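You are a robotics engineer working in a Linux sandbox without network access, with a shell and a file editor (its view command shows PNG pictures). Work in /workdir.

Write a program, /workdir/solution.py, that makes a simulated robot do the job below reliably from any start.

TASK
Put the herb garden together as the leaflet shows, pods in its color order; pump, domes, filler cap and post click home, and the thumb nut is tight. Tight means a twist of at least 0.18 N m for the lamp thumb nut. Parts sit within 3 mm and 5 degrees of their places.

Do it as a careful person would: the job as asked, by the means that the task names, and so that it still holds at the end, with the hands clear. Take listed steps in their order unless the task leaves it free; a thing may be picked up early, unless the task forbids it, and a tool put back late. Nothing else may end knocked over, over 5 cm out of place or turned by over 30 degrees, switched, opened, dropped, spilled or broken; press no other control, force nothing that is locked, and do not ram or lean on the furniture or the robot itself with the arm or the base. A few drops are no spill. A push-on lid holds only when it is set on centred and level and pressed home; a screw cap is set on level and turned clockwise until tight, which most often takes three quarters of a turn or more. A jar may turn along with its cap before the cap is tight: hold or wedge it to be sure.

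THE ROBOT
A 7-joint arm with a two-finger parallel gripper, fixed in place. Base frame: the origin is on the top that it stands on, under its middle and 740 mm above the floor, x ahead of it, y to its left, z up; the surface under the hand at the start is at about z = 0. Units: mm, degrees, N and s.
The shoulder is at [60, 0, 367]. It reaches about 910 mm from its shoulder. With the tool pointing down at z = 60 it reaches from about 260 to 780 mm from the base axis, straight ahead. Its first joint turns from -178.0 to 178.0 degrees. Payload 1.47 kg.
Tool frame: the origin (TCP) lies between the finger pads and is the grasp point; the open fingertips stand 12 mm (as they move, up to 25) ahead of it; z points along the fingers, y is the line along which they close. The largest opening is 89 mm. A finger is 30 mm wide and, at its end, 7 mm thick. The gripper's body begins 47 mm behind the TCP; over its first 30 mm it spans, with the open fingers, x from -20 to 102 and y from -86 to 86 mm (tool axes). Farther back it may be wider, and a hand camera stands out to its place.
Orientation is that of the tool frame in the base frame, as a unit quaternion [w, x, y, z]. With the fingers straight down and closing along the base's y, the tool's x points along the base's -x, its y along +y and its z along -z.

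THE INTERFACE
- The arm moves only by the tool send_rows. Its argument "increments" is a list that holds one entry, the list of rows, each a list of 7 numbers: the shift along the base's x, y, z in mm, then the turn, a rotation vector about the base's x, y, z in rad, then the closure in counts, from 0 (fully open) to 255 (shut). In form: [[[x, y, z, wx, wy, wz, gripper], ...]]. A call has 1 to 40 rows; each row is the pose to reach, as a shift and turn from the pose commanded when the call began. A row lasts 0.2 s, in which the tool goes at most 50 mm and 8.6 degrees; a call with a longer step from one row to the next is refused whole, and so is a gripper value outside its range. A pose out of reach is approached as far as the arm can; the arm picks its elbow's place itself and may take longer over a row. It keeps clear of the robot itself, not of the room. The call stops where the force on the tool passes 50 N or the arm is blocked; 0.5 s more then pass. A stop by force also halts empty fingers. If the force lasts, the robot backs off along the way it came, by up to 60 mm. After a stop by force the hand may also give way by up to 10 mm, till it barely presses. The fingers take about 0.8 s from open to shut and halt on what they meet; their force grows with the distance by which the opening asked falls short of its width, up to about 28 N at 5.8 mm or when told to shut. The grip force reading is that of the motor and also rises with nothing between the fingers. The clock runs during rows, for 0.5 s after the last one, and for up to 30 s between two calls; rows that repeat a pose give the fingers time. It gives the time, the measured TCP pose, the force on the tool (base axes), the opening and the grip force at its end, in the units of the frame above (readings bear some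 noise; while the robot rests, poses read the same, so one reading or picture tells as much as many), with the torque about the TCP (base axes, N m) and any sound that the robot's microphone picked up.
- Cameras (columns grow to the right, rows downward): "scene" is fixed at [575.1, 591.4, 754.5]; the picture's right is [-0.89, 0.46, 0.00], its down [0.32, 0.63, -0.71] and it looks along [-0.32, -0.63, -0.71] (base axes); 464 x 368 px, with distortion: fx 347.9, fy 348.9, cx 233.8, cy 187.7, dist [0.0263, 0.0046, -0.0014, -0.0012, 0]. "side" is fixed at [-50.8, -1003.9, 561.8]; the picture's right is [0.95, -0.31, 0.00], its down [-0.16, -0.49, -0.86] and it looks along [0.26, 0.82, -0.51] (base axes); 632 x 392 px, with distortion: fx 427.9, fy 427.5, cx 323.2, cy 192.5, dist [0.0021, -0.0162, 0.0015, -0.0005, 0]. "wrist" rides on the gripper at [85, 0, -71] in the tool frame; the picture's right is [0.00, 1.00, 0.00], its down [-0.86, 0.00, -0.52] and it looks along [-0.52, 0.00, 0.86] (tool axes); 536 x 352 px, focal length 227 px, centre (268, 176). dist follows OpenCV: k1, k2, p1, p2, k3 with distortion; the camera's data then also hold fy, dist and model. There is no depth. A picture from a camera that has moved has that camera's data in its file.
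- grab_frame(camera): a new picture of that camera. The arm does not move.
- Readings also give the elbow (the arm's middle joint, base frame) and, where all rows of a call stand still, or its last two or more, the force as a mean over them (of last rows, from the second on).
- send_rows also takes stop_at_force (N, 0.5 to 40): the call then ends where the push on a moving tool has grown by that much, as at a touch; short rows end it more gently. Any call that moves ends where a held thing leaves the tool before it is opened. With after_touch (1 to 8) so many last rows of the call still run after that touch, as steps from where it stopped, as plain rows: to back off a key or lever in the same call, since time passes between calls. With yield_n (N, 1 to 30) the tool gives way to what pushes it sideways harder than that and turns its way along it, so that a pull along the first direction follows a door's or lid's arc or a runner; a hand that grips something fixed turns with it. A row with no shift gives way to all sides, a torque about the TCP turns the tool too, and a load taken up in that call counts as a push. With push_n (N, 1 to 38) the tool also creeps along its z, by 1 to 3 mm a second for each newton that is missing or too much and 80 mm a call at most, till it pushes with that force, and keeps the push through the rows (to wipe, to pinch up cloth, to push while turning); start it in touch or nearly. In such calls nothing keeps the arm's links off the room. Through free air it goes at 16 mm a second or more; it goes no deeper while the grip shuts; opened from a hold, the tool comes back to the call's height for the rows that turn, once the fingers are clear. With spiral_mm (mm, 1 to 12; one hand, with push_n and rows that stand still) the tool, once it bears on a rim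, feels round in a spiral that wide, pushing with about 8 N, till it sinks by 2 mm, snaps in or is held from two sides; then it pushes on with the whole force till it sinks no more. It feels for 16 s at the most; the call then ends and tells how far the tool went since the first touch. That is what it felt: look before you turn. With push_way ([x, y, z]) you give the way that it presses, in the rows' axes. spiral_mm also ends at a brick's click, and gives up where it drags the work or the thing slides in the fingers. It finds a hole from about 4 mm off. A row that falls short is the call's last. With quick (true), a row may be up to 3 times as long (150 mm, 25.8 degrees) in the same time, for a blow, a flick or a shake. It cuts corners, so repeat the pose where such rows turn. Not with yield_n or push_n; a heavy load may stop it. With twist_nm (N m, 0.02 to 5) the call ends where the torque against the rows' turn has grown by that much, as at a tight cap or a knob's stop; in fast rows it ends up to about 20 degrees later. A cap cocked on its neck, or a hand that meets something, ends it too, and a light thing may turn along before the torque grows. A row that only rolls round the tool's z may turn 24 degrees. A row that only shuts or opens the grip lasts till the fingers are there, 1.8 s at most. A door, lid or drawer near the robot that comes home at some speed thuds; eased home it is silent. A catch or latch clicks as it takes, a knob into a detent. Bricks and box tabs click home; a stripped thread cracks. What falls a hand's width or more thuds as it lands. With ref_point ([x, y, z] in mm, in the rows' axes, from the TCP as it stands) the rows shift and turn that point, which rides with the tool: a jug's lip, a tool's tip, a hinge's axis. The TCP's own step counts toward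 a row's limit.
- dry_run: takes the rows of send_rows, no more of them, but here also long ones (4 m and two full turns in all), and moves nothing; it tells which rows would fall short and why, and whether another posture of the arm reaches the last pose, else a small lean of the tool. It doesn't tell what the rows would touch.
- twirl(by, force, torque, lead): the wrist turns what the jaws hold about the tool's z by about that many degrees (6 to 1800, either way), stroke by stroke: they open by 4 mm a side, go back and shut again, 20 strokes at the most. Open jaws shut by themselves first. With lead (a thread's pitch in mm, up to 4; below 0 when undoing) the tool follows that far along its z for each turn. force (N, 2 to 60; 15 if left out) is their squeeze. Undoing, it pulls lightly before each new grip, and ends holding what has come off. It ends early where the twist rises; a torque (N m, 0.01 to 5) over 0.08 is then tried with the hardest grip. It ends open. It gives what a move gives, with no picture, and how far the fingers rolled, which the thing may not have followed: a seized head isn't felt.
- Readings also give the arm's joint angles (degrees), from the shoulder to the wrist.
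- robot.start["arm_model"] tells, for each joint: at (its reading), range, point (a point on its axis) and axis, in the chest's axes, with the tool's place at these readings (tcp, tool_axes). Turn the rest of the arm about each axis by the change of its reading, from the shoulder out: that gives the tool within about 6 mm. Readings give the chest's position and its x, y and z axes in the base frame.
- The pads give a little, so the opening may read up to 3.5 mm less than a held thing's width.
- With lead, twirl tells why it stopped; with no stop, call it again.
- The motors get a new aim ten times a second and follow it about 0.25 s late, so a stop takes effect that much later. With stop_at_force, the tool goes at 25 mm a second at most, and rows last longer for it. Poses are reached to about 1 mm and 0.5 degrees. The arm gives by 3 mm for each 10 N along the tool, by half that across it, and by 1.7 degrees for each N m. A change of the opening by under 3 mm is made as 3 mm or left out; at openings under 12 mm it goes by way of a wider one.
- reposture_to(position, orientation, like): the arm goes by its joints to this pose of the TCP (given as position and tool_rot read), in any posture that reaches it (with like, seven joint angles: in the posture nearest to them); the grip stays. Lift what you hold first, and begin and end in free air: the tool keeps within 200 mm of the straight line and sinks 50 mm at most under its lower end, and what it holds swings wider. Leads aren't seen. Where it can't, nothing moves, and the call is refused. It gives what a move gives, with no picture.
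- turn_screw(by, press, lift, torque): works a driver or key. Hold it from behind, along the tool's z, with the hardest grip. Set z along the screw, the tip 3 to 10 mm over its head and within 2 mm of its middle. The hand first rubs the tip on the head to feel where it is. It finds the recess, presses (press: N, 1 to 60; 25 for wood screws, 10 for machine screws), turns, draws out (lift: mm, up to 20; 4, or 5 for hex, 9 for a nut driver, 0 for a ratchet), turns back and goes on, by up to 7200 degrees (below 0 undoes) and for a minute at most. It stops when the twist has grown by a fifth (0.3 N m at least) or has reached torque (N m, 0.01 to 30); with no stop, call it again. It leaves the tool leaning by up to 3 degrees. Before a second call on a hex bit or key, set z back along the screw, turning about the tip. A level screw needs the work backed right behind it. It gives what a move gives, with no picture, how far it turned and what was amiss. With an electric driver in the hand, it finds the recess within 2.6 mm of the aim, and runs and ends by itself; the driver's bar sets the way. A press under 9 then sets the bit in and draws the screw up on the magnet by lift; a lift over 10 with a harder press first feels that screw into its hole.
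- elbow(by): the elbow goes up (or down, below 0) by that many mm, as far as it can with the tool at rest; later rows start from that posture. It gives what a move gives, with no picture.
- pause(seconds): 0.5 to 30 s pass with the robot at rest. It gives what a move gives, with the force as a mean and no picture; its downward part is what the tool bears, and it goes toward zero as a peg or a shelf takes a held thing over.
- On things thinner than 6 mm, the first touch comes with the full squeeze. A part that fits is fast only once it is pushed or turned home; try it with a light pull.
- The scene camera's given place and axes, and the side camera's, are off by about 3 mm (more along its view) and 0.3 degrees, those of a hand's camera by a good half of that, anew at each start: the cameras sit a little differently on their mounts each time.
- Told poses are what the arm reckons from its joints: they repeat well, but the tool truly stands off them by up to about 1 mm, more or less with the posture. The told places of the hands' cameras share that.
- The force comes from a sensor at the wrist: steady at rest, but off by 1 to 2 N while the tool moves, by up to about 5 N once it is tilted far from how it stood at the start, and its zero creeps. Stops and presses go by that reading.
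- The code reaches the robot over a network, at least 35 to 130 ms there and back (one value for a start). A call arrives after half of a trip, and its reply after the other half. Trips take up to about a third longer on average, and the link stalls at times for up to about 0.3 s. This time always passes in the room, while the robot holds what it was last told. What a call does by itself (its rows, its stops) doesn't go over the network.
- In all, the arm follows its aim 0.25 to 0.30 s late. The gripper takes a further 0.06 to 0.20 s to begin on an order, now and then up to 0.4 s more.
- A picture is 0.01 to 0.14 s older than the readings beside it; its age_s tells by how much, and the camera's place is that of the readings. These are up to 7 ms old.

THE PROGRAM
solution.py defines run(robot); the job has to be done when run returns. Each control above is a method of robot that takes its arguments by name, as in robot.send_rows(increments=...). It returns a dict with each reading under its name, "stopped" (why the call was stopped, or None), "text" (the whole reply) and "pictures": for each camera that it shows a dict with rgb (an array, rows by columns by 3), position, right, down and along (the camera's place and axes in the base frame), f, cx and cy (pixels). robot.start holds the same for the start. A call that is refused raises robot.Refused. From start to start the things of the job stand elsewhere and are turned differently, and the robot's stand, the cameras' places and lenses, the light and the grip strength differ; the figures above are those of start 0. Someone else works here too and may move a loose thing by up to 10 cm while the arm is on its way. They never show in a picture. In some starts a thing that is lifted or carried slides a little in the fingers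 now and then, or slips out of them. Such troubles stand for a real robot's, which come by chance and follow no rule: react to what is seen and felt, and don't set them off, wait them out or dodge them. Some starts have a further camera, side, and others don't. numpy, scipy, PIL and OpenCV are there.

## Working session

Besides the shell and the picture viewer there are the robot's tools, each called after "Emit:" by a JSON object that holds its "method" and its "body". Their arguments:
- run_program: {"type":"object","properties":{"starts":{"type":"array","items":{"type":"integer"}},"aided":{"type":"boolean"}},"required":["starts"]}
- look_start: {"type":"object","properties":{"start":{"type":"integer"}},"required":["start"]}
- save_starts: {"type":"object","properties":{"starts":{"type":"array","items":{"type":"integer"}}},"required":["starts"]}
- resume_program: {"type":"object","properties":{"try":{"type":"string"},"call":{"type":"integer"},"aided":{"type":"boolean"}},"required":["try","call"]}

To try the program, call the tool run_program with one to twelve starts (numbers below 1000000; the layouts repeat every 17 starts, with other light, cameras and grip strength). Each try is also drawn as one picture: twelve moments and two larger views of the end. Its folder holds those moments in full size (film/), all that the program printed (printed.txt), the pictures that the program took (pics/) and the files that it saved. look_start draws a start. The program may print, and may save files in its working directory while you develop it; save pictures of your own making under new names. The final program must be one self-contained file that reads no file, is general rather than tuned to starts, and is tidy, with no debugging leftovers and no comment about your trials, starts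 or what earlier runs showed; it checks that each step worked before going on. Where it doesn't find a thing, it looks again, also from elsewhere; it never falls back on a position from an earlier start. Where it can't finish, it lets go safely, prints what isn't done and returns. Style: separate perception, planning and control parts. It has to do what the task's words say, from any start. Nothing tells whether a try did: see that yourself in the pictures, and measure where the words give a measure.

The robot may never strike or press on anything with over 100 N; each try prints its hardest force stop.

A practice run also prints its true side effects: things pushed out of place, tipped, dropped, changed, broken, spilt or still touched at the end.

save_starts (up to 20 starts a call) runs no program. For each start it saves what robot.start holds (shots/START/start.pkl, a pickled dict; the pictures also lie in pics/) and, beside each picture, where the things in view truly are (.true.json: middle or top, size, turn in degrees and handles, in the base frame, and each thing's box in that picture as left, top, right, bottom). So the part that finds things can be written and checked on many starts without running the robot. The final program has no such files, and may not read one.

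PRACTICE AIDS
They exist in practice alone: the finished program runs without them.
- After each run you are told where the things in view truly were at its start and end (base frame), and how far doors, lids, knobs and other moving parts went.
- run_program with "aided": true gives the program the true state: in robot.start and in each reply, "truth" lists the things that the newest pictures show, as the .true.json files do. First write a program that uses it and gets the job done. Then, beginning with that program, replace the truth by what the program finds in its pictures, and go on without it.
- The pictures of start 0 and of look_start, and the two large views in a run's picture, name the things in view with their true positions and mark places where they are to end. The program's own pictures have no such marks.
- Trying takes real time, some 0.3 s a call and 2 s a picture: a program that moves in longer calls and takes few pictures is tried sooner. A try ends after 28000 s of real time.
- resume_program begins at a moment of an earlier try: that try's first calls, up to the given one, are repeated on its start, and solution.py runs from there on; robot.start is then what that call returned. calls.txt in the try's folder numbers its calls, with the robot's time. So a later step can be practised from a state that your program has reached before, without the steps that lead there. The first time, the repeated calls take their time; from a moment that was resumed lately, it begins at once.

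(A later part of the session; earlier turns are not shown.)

View /workdir/v/a.png

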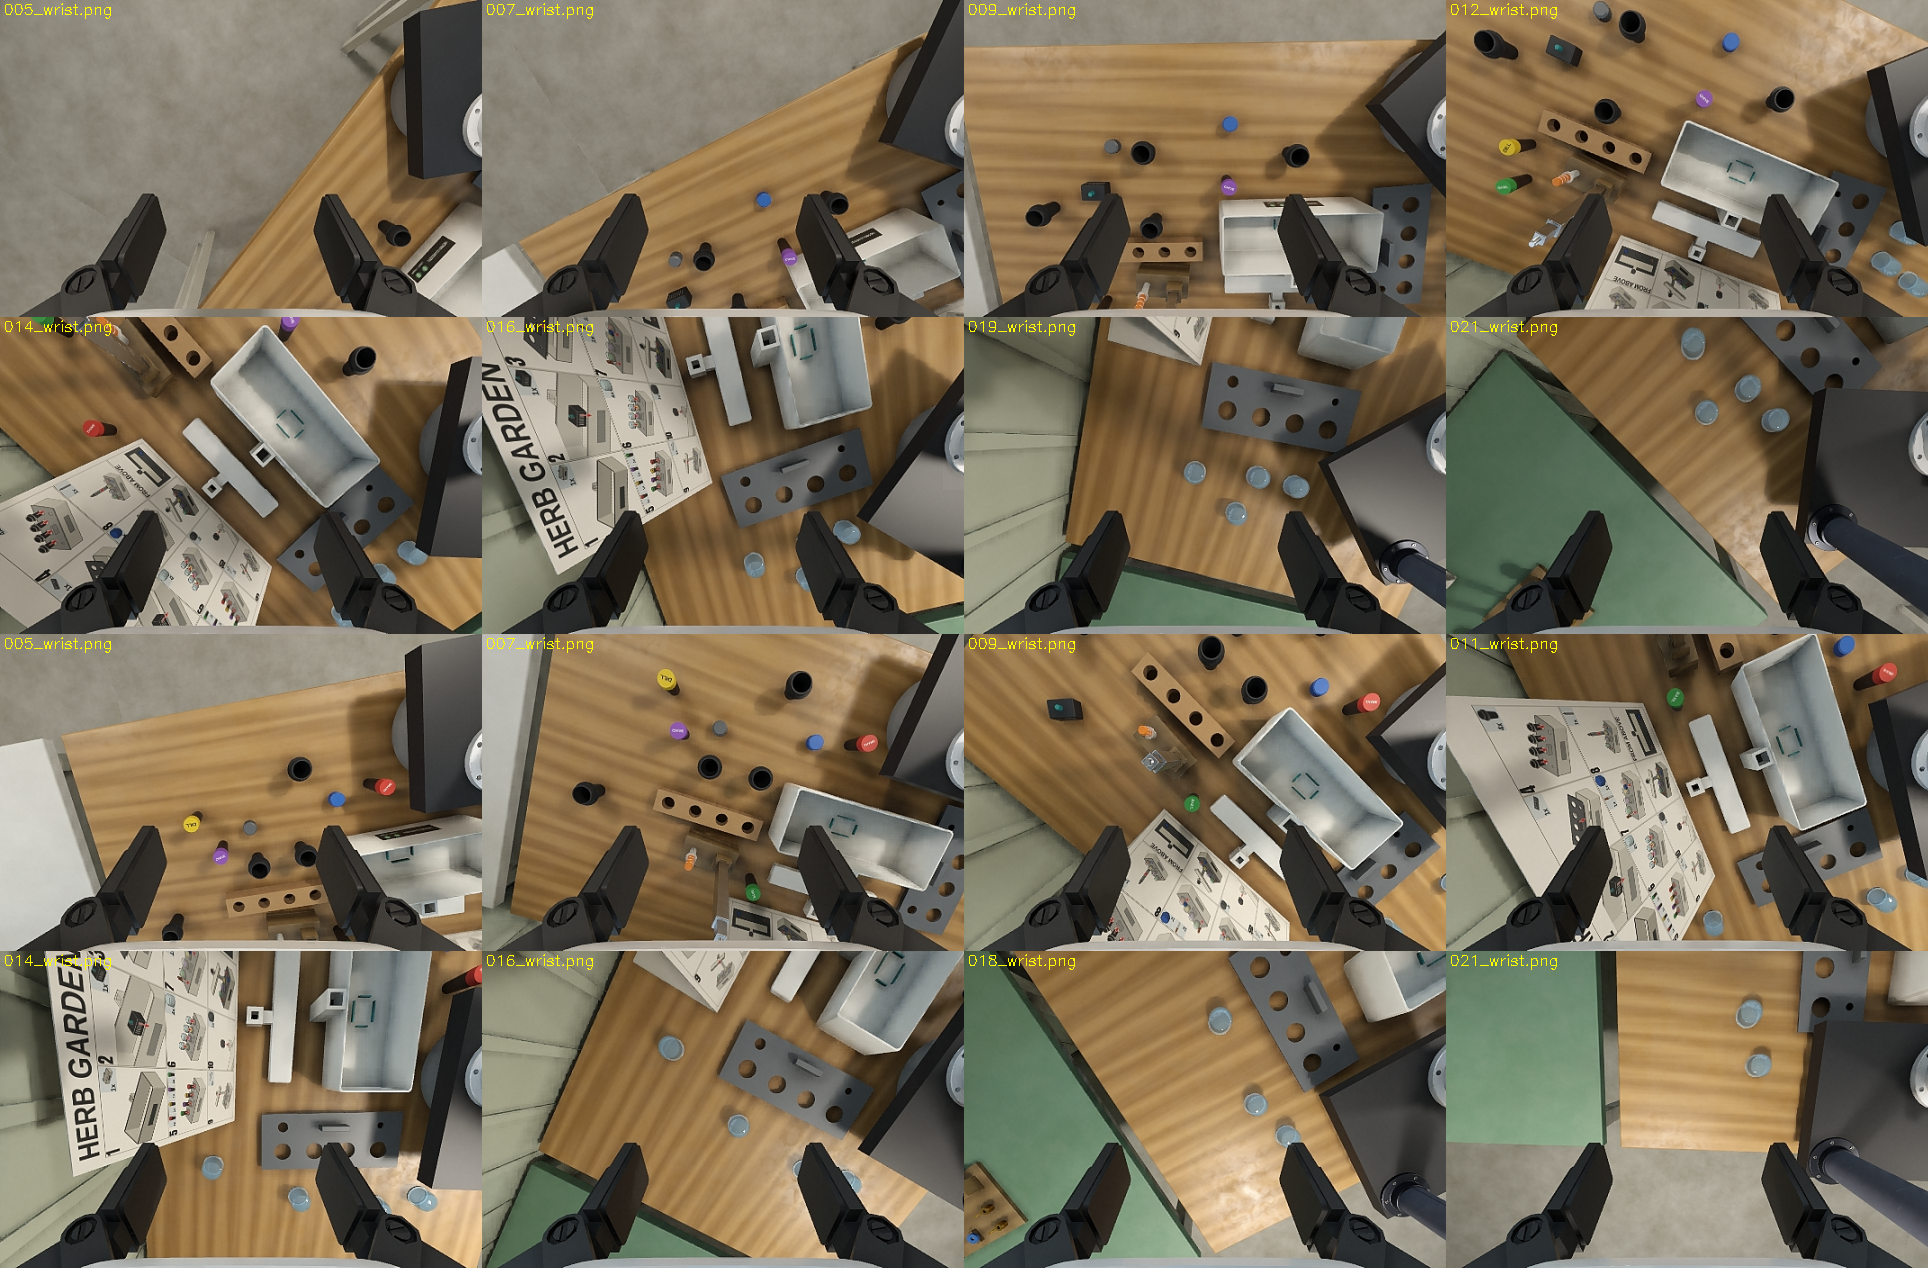

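```bash
cd /workdir && ls -la . src runs v | head -150
```

```text
.:
total 76
drwxr-xr-x  8 agent agent 4096 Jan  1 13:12 .
drwxr-xr-x 22 root  root  4096 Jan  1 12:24 ..
-rw-r--r--  1 agent agent 2292 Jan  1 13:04 dev.py
-rw-r--r--  1 agent agent 1535 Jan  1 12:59 ex.py
-rw-r--r--  1 agent agent 1884 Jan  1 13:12 ex2.py
-rw-r--r--  1 agent agent 2066 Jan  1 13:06 m1.py
-rw-r--r--  1 agent agent 3789 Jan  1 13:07 m2.py
-rw-r--r--  1 agent agent 3221 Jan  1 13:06 meas.py
-rw-r--r--  1 agent agent  804 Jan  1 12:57 mont.py
drwxr-xr-x  2 agent agent 4096 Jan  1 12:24 pics
drwxr-xr-x 24 agent agent 4096 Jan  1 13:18 runs
drwxr-xr-x 19 agent agent 4096 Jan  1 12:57 shots
-rw-r--r--  1 agent agent  656 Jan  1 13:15 solution.py
drwxr-xr-x  2 agent agent 4096 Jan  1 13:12 src
drwxr-xr-x  3 agent agent 4096 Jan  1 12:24 start0
-rw-r--r--  1 agent agent  557 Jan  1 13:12 t1.py
-rw-r--r--  1 agent agent  263 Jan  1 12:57 up.py
drwxr-xr-x  2 agent agent 4096 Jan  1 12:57 v

runs:
total 96
drwxr-xr-x 24 agent agent 4096 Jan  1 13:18 .
drwxr-xr-x  8 agent agent 4096 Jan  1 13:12 ..
drwxr-xr-x  4 agent agent 4096 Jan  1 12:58 002_start0
drwxr-xr-x  4 agent agent 4096 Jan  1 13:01 003_start0
drwxr-xr-x  4 agent agent 4096 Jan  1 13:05 004_start0
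drwxr-xr-x  4 agent agent 4096 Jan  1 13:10 005_start0
drwxr-xr-x  4 agent agent 4096 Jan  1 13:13 006_start0
drwxr-xr-x  4 agent agent 4096 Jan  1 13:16 007_start17
drwxr-xr-x  4 agent agent 4096 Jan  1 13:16 007_start18
drwxr-xr-x  4 agent agent 4096 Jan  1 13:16 007_start19
drwxr-xr-x  4 agent agent 4096 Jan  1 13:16 007_start20
drwxr-xr-x  4 agent agent 4096 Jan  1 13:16 007_start21
drwxr-xr-x  4 agent agent 4096 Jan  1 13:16 007_start22
drwxr-xr-x  4 agent agent 4096 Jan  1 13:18 008_start23
drwxr-xr-x  4 agent agent 4096 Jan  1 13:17 008_start24
drwxr-xr-x  4 agent agent 4096 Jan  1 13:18 008_start25
drwxr-xr-x  4 agent agent 4096 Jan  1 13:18 008_start26
drwxr-xr-x  4 agent agent 4096 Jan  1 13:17 008_start27
drwxr-xr-x  4 agent agent 4096 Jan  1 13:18 008_start28
drwxr-xr-x  4 agent agent 4096 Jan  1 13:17 008_start29
drwxr-xr-x  4 agent agent 4096 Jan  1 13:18 008_start30
drwxr-xr-x  4 agent agent 4096 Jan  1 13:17 008_start31
drwxr-xr-x  4 agent agent 4096 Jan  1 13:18 008_start32
drwxr-xr-x  4 agent agent 4096 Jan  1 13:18 008_start33

src:
total 24
drwxr-xr-x 2 agent agent 4096 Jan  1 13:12 .
drwxr-xr-x 8 agent agent 4096 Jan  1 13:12 ..
-rw-r--r-- 1 agent agent  616 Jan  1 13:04 a_head.py
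-rw-r--r-- 1 agent agent 7233 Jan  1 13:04 b_geom.py
-rw-r--r-- 1 agent agent 3464 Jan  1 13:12 d_kin.py

v:
total 6768
drwxr-xr-x 2 agent agent    4096 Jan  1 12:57 .
drwxr-xr-x 8 agent agent    4096 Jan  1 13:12 ..
-rw-r--r-- 1 agent agent 3487726 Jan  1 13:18 a.png
-rw-r--r-- 1 agent agent 1211053 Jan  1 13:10 b.png
-rw-r--r-- 1 agent agent 2216926 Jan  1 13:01 c.png
```

```bash
cd /workdir && cat src/a_head.py src/b_geom.py src/d_kin.py
```

```text
"""Assembles the herb garden kit as its leaflet shows.

Parts of this file:
  1. geometry    poses and the shapes of the kit's parts
  2. perception  finding and measuring parts in the hand camera's pictures
  3. planning    arm kinematics, collision checks, choice of grasps and views
  4. control     moves, grips and guarded pushes
  5. job         the leaflet's steps, each with its check

Units are mm and N; angles are in degrees unless a name says otherwise.
A pose is a 4 x 4 matrix in the robot's base frame.
"""
import itertools

import cv2
import numpy as np
from scipy.spatial.transform import Rotation


# =============================================================================
# 1. Geometry
# =============================================================================

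UP = np.array([0.0, 0.0, 1.0])


def turn(axis, degrees):
    """Rotation matrix about one of the axes 'x', 'y', 'z'."""
    c, s = np.cos(np.radians(degrees)), np.sin(np.radians(degrees))
    i, j = {"x": (1, 2), "y": (2, 0), "z": (0, 1)}[axis]
    rot = np.eye(3)
    rot[i, i], rot[i, j], rot[j, i], rot[j, j] = c, -s, s, c
    return rot


def pose(place=(0, 0, 0), rot=None):
    out = np.eye(4)
    out[:3, 3] = place
    if rot is not None:
        out[:3, :3] = rot
    return out


def upright(x, y, z=0.0, yaw=0.0):
    return pose((x, y, z), turn("z", yaw))


def inverse(frame):
    return pose(-frame[:3, :3].T @ frame[:3, 3], frame[:3, :3].T)


def carry(frame, points):
    """Points given in a frame, expressed in that frame's parent."""
    return np.asarray(points, float) @ frame[:3, :3].T + frame[:3, 3]


def shifted(frame, by):
    return pose(frame[:3, 3] + by, frame[:3, :3])


def raised(frame, height):
    return shifted(frame, height * UP)


def nudge(twist):
    """Small motion from three shifts (mm) and a rotation vector (degrees)."""
    return pose(twist[:3], cv2.Rodrigues(np.radians(np.asarray(twist[3:6], float)))[0])


def rotvec(rot):
    return Rotation.from_matrix(rot).as_rotvec()


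def yaw_of(frame):
    return float(np.degrees(np.arctan2(frame[1, 0], frame[0, 0])))


def lean_of(frame):
    return float(np.degrees(np.arccos(np.clip(frame[2, 2], -1, 1))))


def wrap(angle, period=360.0):
    return (angle + period / 2) % period - period / 2


def unit(vectors):
    return vectors / np.maximum(np.linalg.norm(vectors, axis=-1, keepdims=True), 1e-9)


def apart(a, b):
    """Level distance between two poses."""
    return float(np.linalg.norm(a[:2, 3] - b[:2, 3]))


class Shape:
    """A part's model: solids that hide and block, and edges that show in pictures."""

    def __init__(self):
        self.boxes = []     # (middle, half sizes)
        self.cones = []     # (x, y, r0, z0, r1, z1), upright frustums
        self.limbs = []     # the cones whose outline counts as an edge
        self.points = np.zeros((0, 3))
        self.tangents = np.zeros((0, 3))

    def _add_edge(self, points, tangents):
        self.points = np.vstack([self.points, points])
        self.tangents = np.vstack([self.tangents, np.broadcast_to(tangents, points.shape)])
        return self

    def line(self, a, b, count=8):
        a, b = np.array(a, float), np.array(b, float)
        along = 0.1 + 0.8 * (np.arange(count)[:, None] + 0.5) / count
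        return self._add_edge(a + along * (b - a), unit(b - a))

    def frame(self, length, width, z, x=0.0, y=0.0, counts=(8, 8)):
        """The four edges of a level rectangle."""
        a, b = length / 2, width / 2
        for s in (-1, 1):
            self.line((x - a, y + s * b, z), (x + a, y + s * b, z), counts[0])
            self.line((x + s * a, y - b, z), (x + s * a, y + b, z), counts[1])
        return self

    def corners(self, length, width, z0, z1, x=0.0, y=0.0, count=4):
        """The four upright edges of a box."""
        for a, b in itertools.product((-length / 2, length / 2), (-width / 2, width / 2)):
            self.line((x + a, y + b, z0), (x + a, y + b, z1), count)
        return self

    def ring(self, radius, z, x=0.0, y=0.0, count=36):
        angle = 2 * np.pi * (np.arange(count) + 0.5) / count
        c, s, zero = np.cos(angle), np.sin(angle), np.zeros(count)
        return self._add_edge(np.c_[x + radius * c, y + radius * s, zero + z], np.c_[-s, c, zero])

    def box(self, length, width, z0, z1, x=0.0, y=0.0):
        self.boxes.append((np.array([x, y, (z0 + z1) / 2]), np.array([length, width, z1 - z0]) / 2))
        return self

    def cone(self, r0, z0, r1, z1, x=0.0, y=0.0, limb=8):
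        self.cones.append((x, y, r0, z0, r1, z1))
        if limb:
            self.limbs.append((x, y, r0, z0, r1, z1, limb))
        return self

    def outline(self, eye):
        """Edge points and tangents for an eye at the given place in the part's frame."""
        points, tangents = [self.points], [self.tangents]
        for x, y, r0, z0, r1, z1, count in self.limbs:
            away = max(np.hypot(eye[0] - x, eye[1] - y), 1e-6)
            cosine = (r0 + (r1 - r0) / (z1 - z0) * (eye[2] - z0)) / away
            along = 0.1 + 0.8 * (np.arange(count)[:, None] + 0.5) / count
            for side in (-1, 1):
                angle = np.arctan2(eye[1] - y, eye[0] - x) + side * np.arccos(np.clip(cosine, -1, 1))
                size = 1.0 if abs(cosine) < 1 else 0.0    # no outline: bury the points in the solid
                c, s = size * np.cos(angle), size * np.sin(angle)
                a, b = np.array([x + r0 * c, y + r0 * s, z0]), np.array([x + r1 * c, y + r1 * s, z1])
                points.append(a + along * (b - a))
                tangents.append(np.tile(unit(b - a), (count, 1)))
        return np.vstack(points), np.vstack(tangents)

    def hides(self, points, eye, grow=-0.25):
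        """Which of the points (in the part's frame) this shape hides from the eye."""
        way = eye - points
        way = np.where(np.abs(way) < 1e-9, 1e-9, way)
        hidden = np.zeros(len(points), bool)
        for middle, half in self.boxes:
            a, b = (middle - half - grow - points) / way, (middle + half + grow - points) / way
            first, last = np.minimum(a, b).max(axis=1), np.maximum(a, b).min(axis=1)
            hidden |= np.maximum(first, 0) < np.minimum(last, 1)
        for x, y, r0, z0, r1, z1 in self.cones:
            a, b = (z0 - grow - points[:, 2]) / way[:, 2], (z1 + grow - points[:, 2]) / way[:, 2]
            first, last = np.maximum(np.minimum(a, b), 0), np.minimum(np.maximum(a, b), 1)
            slope = (r1 - r0) / (z1 - z0)
            radius, widen = r0 + grow + slope * (points[:, 2] - z0), slope * way[:, 2]
            off = points[:, :2] - (x, y)
            square = (way[:, :2] ** 2).sum(axis=1) - widen ** 2
            linear = (off * way[:, :2]).sum(axis=1) - radius * widen
            rest = (off ** 2).sum(axis=1) - radius ** 2
            deepest = np.clip(-linear / np.where(np.abs(square) < 1e-9, 1e-9, square), first, last)
            for t in (first, last, deepest):
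                hidden |= (first < last) & (square * t * t + 2 * linear * t + rest < 0)
        return hidden

    def distance(self, points):
        """Distance of points (in the part's frame) from the solids, below 0 inside."""
        best = np.full(len(points), 1e9)
        for middle, half in self.boxes:
            out = np.abs(points - middle) - half
            best = np.minimum(best, np.linalg.norm(np.maximum(out, 0), axis=1) + np.minimum(out.max(axis=1), 0))
        for x, y, r0, z0, r1, z1 in self.cones:
            radius = np.interp(points[:, 2], (z0, z1), (r0, r1))
            out = np.c_[np.hypot(points[:, 0] - x, points[:, 1] - y) - radius,
                        np.abs(points[:, 2] - (z0 + z1) / 2) - (z1 - z0) / 2]
            best = np.minimum(best, np.linalg.norm(np.maximum(out, 0), axis=1) + np.minimum(out.max(axis=1), 0))
        return best


# =============================================================================
# 3. Planning
# =============================================================================

SHOULDER = np.array([60.0, 0.0, 367.0])
UPPER_ARM, ELBOW_OFFSET = 293.0, 52.5
FOREARM, FOREARM_OFFSET = 342.5, 77.5
WRIST_OFFSET, WRIST_TO_TCP = 76.0, 247.0
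JOINT_LOW = np.array([-175.0, -116, -175, -3, -175, -95, -175])
JOINT_HIGH = np.array([175.0, 118, 175, 181, 175, 178, 175])


def dot(a, b):
    return (a * b).sum(axis=-1)


def forward(joints):
    """Frames of the upper arm, forearm, wrist and tool for seven joint angles."""
    q = joints
    upper = pose(SHOULDER, turn("z", q[0]) @ turn("y", q[1]) @ turn("z", q[2]))
    fore = upper @ pose((ELBOW_OFFSET, 0, UPPER_ARM), turn("y", q[3] - 180) @ turn("x", 180))
    wrist = fore @ pose((FOREARM_OFFSET, 0, FOREARM), turn("z", q[4]) @ turn("y", -q[5]))
    return upper, fore, wrist, wrist @ pose((WRIST_OFFSET, 0, WRIST_TO_TCP), turn("z", q[6]))


def postures(tool, rolls=np.arange(-168.0, 169.0, 4.0)):
    """Elbow-up joint angles that reach a tool pose, one row for each roll of the last joint that has some."""
    tool_x, tool_y, tool_z = tool[:3, :3].T
    roll = np.radians(rolls)[:, None]
    offset = np.cos(roll) * tool_x - np.sin(roll) * tool_y
    hinge = np.cross(offset, tool_z)
    span = tool[:3, 3] - WRIST_TO_TCP * tool_z - WRIST_OFFSET * offset - SHOULDER
    length = np.linalg.norm(span, axis=1)
    line = span / length[:, None]
    by_sine = UPPER_ARM * FOREARM_OFFSET + ELBOW_OFFSET * FOREARM
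    by_cosine = UPPER_ARM * FOREARM - ELBOW_OFFSET * FOREARM_OFFSET
    squares = UPPER_ARM ** 2 + ELBOW_OFFSET ** 2 + FOREARM ** 2 + FOREARM_OFFSET ** 2
    cosine = (squares - length ** 2) / (2 * np.hypot(by_sine, by_cosine))
    bend = np.arccos(np.clip(cosine, -1, 1)) - np.arctan2(by_sine, by_cosine)
    s, c = np.sin(bend), np.cos(bend)
    a = (UPPER_ARM + FOREARM_OFFSET * s - FOREARM * c) / length
    b = (ELBOW_OFFSET + FOREARM_OFFSET * c + FOREARM * s) / length
    top = unit(UP - line[:, 2:] * line)
    side = np.cross(line, top)
    share = np.hypot(dot(top, hinge), dot(side, hinge))
    needed = (s * b - c * a) * dot(line, hinge) / ((c * b + s * a) * np.maximum(share, 1e-9))
    middle, spread = np.arctan2(dot(side, hinge), dot(top, hinge)), np.arccos(np.clip(needed, -1, 1))
    one, other = wrap(middle + spread, 2 * np.pi), wrap(middle - spread, 2 * np.pi)
    swivel = np.where(np.abs(one) < np.abs(other), one, other)
    out = np.cos(swivel)[:, None] * top + np.sin(swivel)[:, None] * side
    upper, across = a[:, None] * line + b[:, None] * out, b[:, None] * line - a[:, None] * out
    fore, fore_across = s[:, None] * across - c[:, None] * upper, c[:, None] * across + s[:, None] * upper
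    sign = np.where(dot(upper[:, :2], across[:, :2]) >= 0, 1.0, -1.0)
    q1 = np.arctan2(sign * upper[:, 1], sign * upper[:, 0])
    q2 = sign * np.arccos(np.clip(upper[:, 2], -1, 1))
    pitch_axis = np.c_[-np.sin(q1), np.cos(q1), 0 * q1]
    q3 = np.arctan2(dot(across, pitch_axis), dot(across, np.cross(pitch_axis, upper)))
    q6 = np.arctan2(dot(offset, fore), fore @ tool_z)
    rolled = np.cos(q6)[:, None] * offset - np.sin(q6)[:, None] * tool_z
    q5 = np.arctan2(dot(rolled, np.cross(fore, fore_across)), dot(rolled, fore_across))
    joints = np.degrees(np.c_[q1, q2, q3, np.pi - bend, q5, q6, roll, swivel])
    return joints[(np.abs(cosine) < 1) & (np.abs(needed) < 1)]
```

```bash
cd /workdir && cat dev.py meas.py ex.py ex2.py solution.py; cat mont.py up.py
```

```text
import json,glob,cv2,numpy as np,os
exec(open('/workdir/src/a_head.py').read()+open('/workdir/src/b_geom.py').read())
from mont import mont
def loadpic(f):
    d=json.load(open(f[:-4]+'.json')); d['rgb']=cv2.imread(f)[:,:,::-1].copy(); return d
class Cam:
    def __init__(s,d,fix=np.zeros(6)):
        s.d=d; s.rgb=d['rgb']; R=np.array([d['right'],d['down'],d['along']]).T
        u,_,v=np.linalg.svd(R); s.told=pose(d['position'],u@v); s.f=d['f']; s.c=np.array([d['cx'],d['cy']]); s.set(fix)
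        s.lab=cv2.GaussianBlur(cv2.cvtColor(s.rgb.astype(np.float32)/255,cv2.COLOR_RGB2Lab),(0,0),0.6)
    def set(s,fix): s.T=s.told@nudge(fix); s.eye=s.T[:3,3]
    def proj(s,P):
        q=(np.asarray(P,float)-s.eye)@s.T[:3,:3]; xy=q[...,:2]/q[...,2:]
        if 'dist' in s.d:
            k1,k2,p1,p2,k3=s.d['dist']; x,y=xy[...,0],xy[...,1]; r2=x*x+y*y; k=1+k1*r2+k2*r2*r2
            xy=np.stack([x*k+2*p1*x*y+p2*(r2+2*x*x),(y*k+p1*(r2+2*y*y)+2*p2*x*y)*s.d['fy']/s.f],-1)
        return xy*s.f+s.c+OFF
    def plane(s,T,x0,x1,y0,y1,res):
        X,Y=np.meshgrid(np.arange(x0,x1,res),np.arange(y1,y0,-res))
        uv=s.proj(carry(T,np.stack([X,Y,0*X],-1))).astype(np.float32)
        im=cv2.remap(s.rgb,uv[...,0],uv[...,1],cv2.INTER_CUBIC)[:,:,::-1].copy()
        return im
OFF=np.array([-0.5,-0.5])
def grid(im,x0,x1,y0,y1,res,g=10):
    o=im.copy()
    for x in range(int(np.ceil(x0/g))*g,int(x1)+1,g):
        u=int(round((x-x0)/res)); cv2.line(o,(u,0),(u,o.shape[0]),(0,255,255) if x==0 else (255,255,0),1)
        if (x//g)%2==0: cv2.putText(im,str(x),(u+1,o.shape[0]-4),0,0.35,(0,0,255),1)
    for y in range(int(np.ceil(y0/g))*g,int(y1)+1,g):
        v=int(round((y1-y)/res)); cv2.line(o,(0,v),(o.shape[1],v),(0,255,255) if y==0 else (255,255,0),1)
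        if (y//g)%2==0: cv2.putText(im,str(y),(1,v-1),0,0.35,(0,0,255),1)
    return cv2.addWeighted(o,0.25,im,0.75,0)
def rect(c,T,x0,x1,y0,y1,res,g=10): return grid(c.plane(T,x0,x1,y0,y1,res),x0,x1,y0,y1,res,g)
def side(c,p,x0,x1,z0,z1,res,g=10):
    a=np.arctan2(*(np.array(p[:2])-c.eye[:2])[::-1])
    T=pose([p[0],p[1],0],turn('z',np.degrees(a)-90)@turn('x',90)); return rect(c,T,x0,x1,z0,z1,res,g)
def W(run,n,fix=np.zeros(6),cam='wrist'): return Cam(loadpic(glob.glob(f'/workdir/runs/{run:03d}_*/pics/{n:03d}_{cam}.png')[0]),fix)
exec(open('/workdir/dev.py').read())
def fingers(width):
    s=Shape(); tip=12+ 55*np.cos(np.arcsin((width/2-9)/55))-42
    for k in (-1,1):
        s.box(32,11,tip-45,tip,y=k*(width/2+5)); s.box(32,44,-80,tip-38,y=k*(width/2+20))
    return s
MOUNT=pose([85,0,-71],np.array([[0,1,0],[-.8562,0,-.5167],[-.5167,0,.8562]]).T)
def search(c,uv,n,L):
    s=np.arange(-L-1,L+1.01,0.5); t=np.c_[-n[:,1],n[:,0]]; prof=0
    for o in (-1,0,1):
        q=(uv[:,None]+s[None,:,None]*n[:,None]+o*t[:,None]).astype(np.float32)
        prof=prof+cv2.remap(c.lab,q[...,0],q[...,1],cv2.INTER_CUBIC)/3
    g=np.linalg.norm(prof[:,2:]-prof[:,:-2],axis=2); s=s[1:-1]
    pk=(g[:,1:-1]>=g[:,2:])&(g[:,1:-1]>g[:,:-2])
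    sc=np.where(pk,np.minimum(g[:,1:-1],8)*np.exp(-0.5*(s[1:-1]/(0.7*L))**2),0)
    k=sc.argmax(1)+1; i=np.arange(len(k)); a,b,d=g[i,k-1],g[i,k],g[i,k+1]
    off=s[k]+0.5*np.clip(0.5*(a-d)/np.minimum(a-2*b+d,-1e-6),-.5,.5)
    return off,np.where(sc.max(1)>0,np.clip((b-1)/5,0,1),0)
def measure(items,P,free,sig=None,Ls=(5,4,3,2,2,1.5),draw=None,quiet=False):
    """items: (cam, fn(P)->(shape,pose), width)"""
    P=dict(P); P0=dict(P); sig=sig or {}
    def geo(P):
        out=[]
        for c,fn,w in items:
            c.set(np.array([P.get('c%d'%i,0) for i in range(6)])); sh,T=fn(P); eye=carry(inverse(T),c.eye); p,t=sh.outline(eye)
            out.append((c.proj(carry(T,p)),c.proj(carry(T,p+0.5*t)),sh,T,p,eye))
        return out
    for L in Ls:
        obs=[]
        for (c,fn,w),(uv,uv2,sh,T,p,eye) in zip(items,geo(P)):
            t=unit(uv2-uv); n=np.c_[-t[:,1],t[:,0]]; h=c.rgb.shape
            vis=~sh.hides(p,eye)&(uv[:,0]>L+2)&(uv[:,0]<h[1]-L-3)&(uv[:,1]>L+2)&(uv[:,1]<336-L)&(np.linalg.norm(uv2-uv,axis=1)>0.08)
            tool=c.told@inverse(MOUNT); vis&=~fingers(w).hides(carry(inverse(tool)@T,p),MOUNT[:3,3],1.5)
            off,wt=search(c,np.nan_to_num(uv),n,L); obs.append((uv+off[:,None]*n,n,wt*vis,vis))
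        res=lambda P:np.concatenate([((g[0]-o[0])*o[1]).sum(1) for g,o in zip(geo(P),obs)])
        w0=np.concatenate([o[2] for o in obs])
        r=res(P); J=np.array([(res({**P,k:P[k]+0.02})-r)/0.02 for k in free]).T; dx=np.zeros(len(free))
        S=np.array([0.3/sig.get(k,5) for k in free]); d0=np.array([P[k]-P0[k] for k in free])
        for it in range(6):
            e=r+J@dx; w=w0/(1+(e/(0.25*L))**2)**2
            H=J.T@(J*w[:,None])+np.diag(S**2); dx=-np.linalg.solve(H,J.T@(w*r)+S**2*d0)
        for k,d in zip(free,dx): P[k]+=d
    sd=0.3*np.sqrt(np.diag(np.linalg.inv(H)))
    if not quiet: print('rms %.2f n %d'%(np.sqrt((w*e*e).sum()/w.sum()),w.sum()),' '.join('%s=%.2f(%.2f)'%(k,P[k],s) for k,s in zip(free,sd)))
    if draw:
        ims=[]
        for (c,fn,w),g,o in zip(items,geo(P),obs):
            uv=g[0][o[3]]
            if not len(uv): continue
            x0,y0=np.maximum(uv.min(0)-8,0).astype(int); x1,y1=(uv.max(0)+8).astype(int); im=c.rgb[y0:y1,x0:x1,::-1]; k=draw[1]/max(im.shape[:2])
            im=cv2.resize(im,None,fx=k,fy=k,interpolation=cv2.INTER_CUBIC)
            for p in uv: cv2.circle(im,tuple(np.round(((p-(x0,y0)+.5)*k-.5)*16).astype(int)),20,(0,0,255),-1,cv2.LINE_AA,4)
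            ims.append(im)
        draw[0].extend(ims)
    return P
import numpy as np, json
from scipy.spatial.transform import Rotation as Rot
def q2R(q): return Rot.from_quat([q[1],q[2],q[3],q[0]])
def down(yaw,pitch=0):
    return Rot.from_euler('z',yaw,degrees=True)*Rot.from_euler('y',180-pitch,degrees=True)
class A:
    def __init__(s,robot):
        s.r=robot; st=robot.start; s.p=np.array(st['position'],float); s.R=q2R(st['tool_rot']); s.g=0; s.last=st
    def go(s,p,R=None,g=None,step=40,show=False,**kw):
        if g is not None: s.g=g
        R=s.R if R is None else R
        p=np.array(p,float); d=p-s.p; w=(R*s.R.inv()).as_rotvec()
        n=min(40,int(max(np.linalg.norm(d)/step,np.degrees(np.linalg.norm(w))/7,1))+1)
        rows=[[*(d*k/n),*(w*k/n),s.g] for k in range(1,n+1)]
        r=s.r.send_rows(increments=[rows],**kw); s.p=p; s.R=R; s.last=r
        e=np.linalg.norm(np.array(r['position'])-p)
        if r['stopped'] or e>3 or show: print('go',p,r['text'])
        if r['stopped'] or e>3: s.p=np.array(r['position']); s.R=q2R(r['tool_rot'])
        return r
    def view(s,target,dist,yaw,elev,off=0):
        # camera at dist from target, looking along heading yaw, elev deg below the horizontal; target 'off' deg above picture centre
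        pitch=90-elev-31.1+off
        R=down(yaw,pitch); e=np.radians(elev); y=np.radians(yaw)
        c=np.array(target)-dist*np.array([np.cos(e)*np.cos(y),np.cos(e)*np.sin(y),-np.sin(e)])
        p=c-R.apply([85,0,-71])
        s.go(p,R); print('view',target,np.round(p),s.last['joint angles']); return s.r.grab_frame(camera='wrist')
exec(open('/workdir/src/a_head.py').read()+open('/workdir/src/b_geom.py').read()+open('/workdir/src/d_kin.py').read())
np.set_printoptions(precision=1,suppress=True,linewidth=150)
def tool(p,yaw,tilt=0): return pose(p,turn('z',yaw)@turn('y',180-tilt))
def told(r): q=r['tool_rot']; return pose(r['position'],Rotation.from_quat([q[1],q[2],q[3],q[0]]).as_matrix())
def best(T,flip=False):
    q=postures(T); ok=((q[:,:7]>JOINT_LOW+6)&(q[:,:7]<JOINT_HIGH-6)).all(1)&((q[:,5]<0)==flip); q=q[ok]
    return q[np.argmin(np.abs(q[:,7])+0.3*np.maximum(np.abs(q[:,6])-150,0)+0.5*np.maximum(np.abs(q[:,4])-160,0))][:7]
SKIP=('chest','elbow','joints allow','tool_rot')
class A:
    def __init__(s,robot): s.r=robot; s.T=told(robot.start); s.g=0; s.last=robot.start
    def show(s,tag,r): print(tag,' | '.join(l for l in r['text'].split('\n') if not l.startswith(SKIP)).replace('gripper_','').replace('finger_','f_').replace('joint angles','q'))
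    def rp(s,T,flip=False,show=False):
        q=best(T,flip); x=Rotation.from_matrix(T[:3,:3]).as_quat()
        try: r=s.r.reposture_to(position=T[:3,3].tolist(),orientation=[x[3],x[0],x[1],x[2]],like=q.tolist())
        except s.r.Refused as e: print('refused',e); return
        s.T=T; s.last=r
        if show: s.show('rp %s'%q,r)
    def go(s,T,g=None,step=40,show=None,n=None,hold=0,**kw):
        if g is not None: s.g=g
        d=T[:3,3]-s.T[:3,3]; w=rotvec(T[:3,:3]@s.T[:3,:3].T)
        n=n or min(40-hold,int(max(np.linalg.norm(d)/step,np.degrees(np.linalg.norm(w))/7,0))+1)
        rows=[[*(d*k/n),*(w*k/n),s.g] for k in range(1,n+1)]; rows+=[rows[-1]]*hold
        r=s.r.send_rows(increments=[rows],**kw); s.T=T; s.last=r
        e=np.linalg.norm(np.array(r['position'])-T[:3,3])
        if r['stopped'] or e>3 or show: s.show('%s %s'%(show or 'go',T[:3,3]),r)
        return r
    def pic(s,c='wrist'): return s.r.grab_frame(camera=c)
exec(open('/workdir/ex2.py').read())
import json
def run(robot):
    a=A(robot)
    a.go(raised(a.T,400-a.T[2,3]))
    truth={}
    for az in (-100,-72,-46,-22,2,30,60,92):
        c=np.array([60+440*np.cos(np.radians(az)),440*np.sin(np.radians(az)),450])
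        T=tool([0,0,0],az+90,-21); T[:3,3]=c-T[:3,:3]@[85,0,-71]
        if az==-100:
            a0=np.degrees(np.arctan2(a.T[1,3],a.T[0,3]-60)); m=(a0+az)/2
            a.rp(tool([60+420*np.cos(np.radians(m)),420*np.sin(np.radians(m)),400],m+60))
        a.rp(T); r=a.pic()
        for t in r['truth']: truth[t['name']+str(t['centre'])]=t
    json.dump(list(truth.values()),open('truth.json','w'))
import sys,cv2,numpy as np,os
def mont(files,out,cols,scale=1.0,labels=None):
    ims=[cv2.imread(f) if isinstance(f,str) else f for f in files]
    ims=[cv2.resize(i,None,fx=scale,fy=scale,interpolation=cv2.INTER_CUBIC if scale>=1 else cv2.INTER_AREA) for i in ims]
    h=max(i.shape[0] for i in ims); w=max(i.shape[1] for i in ims)
    rows=(len(ims)+cols-1)//cols
    M=np.zeros((rows*h,cols*w,3),np.uint8)
    for k,i in enumerate(ims):
        r,c=divmod(k,cols); M[r*h:r*h+i.shape[0],c*w:c*w+i.shape[1]]=i
        lab=labels[k] if labels else (os.path.basename(files[k]) if isinstance(files[k],str) else str(k))
        cv2.putText(M,str(lab),(c*w+3,r*h+14),0,0.5,(0,255,255),1)
    cv2.imwrite(out,M)
if __name__=='__main__':
    mont(sys.argv[4:],sys.argv[1],int(sys.argv[2]),float(sys.argv[3]))
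import sys,cv2
# up.py in out scale [x0 y0 x1 y1]
im=cv2.imread(sys.argv[1]); s=float(sys.argv[3])
if len(sys.argv)>4:
    x0,y0,x1,y1=map(int,sys.argv[4:8]); im=im[y0:y1,x0:x1]
cv2.imwrite(sys.argv[2],cv2.resize(im,None,fx=s,fy=s,interpolation=cv2.INTER_CUBIC))
```

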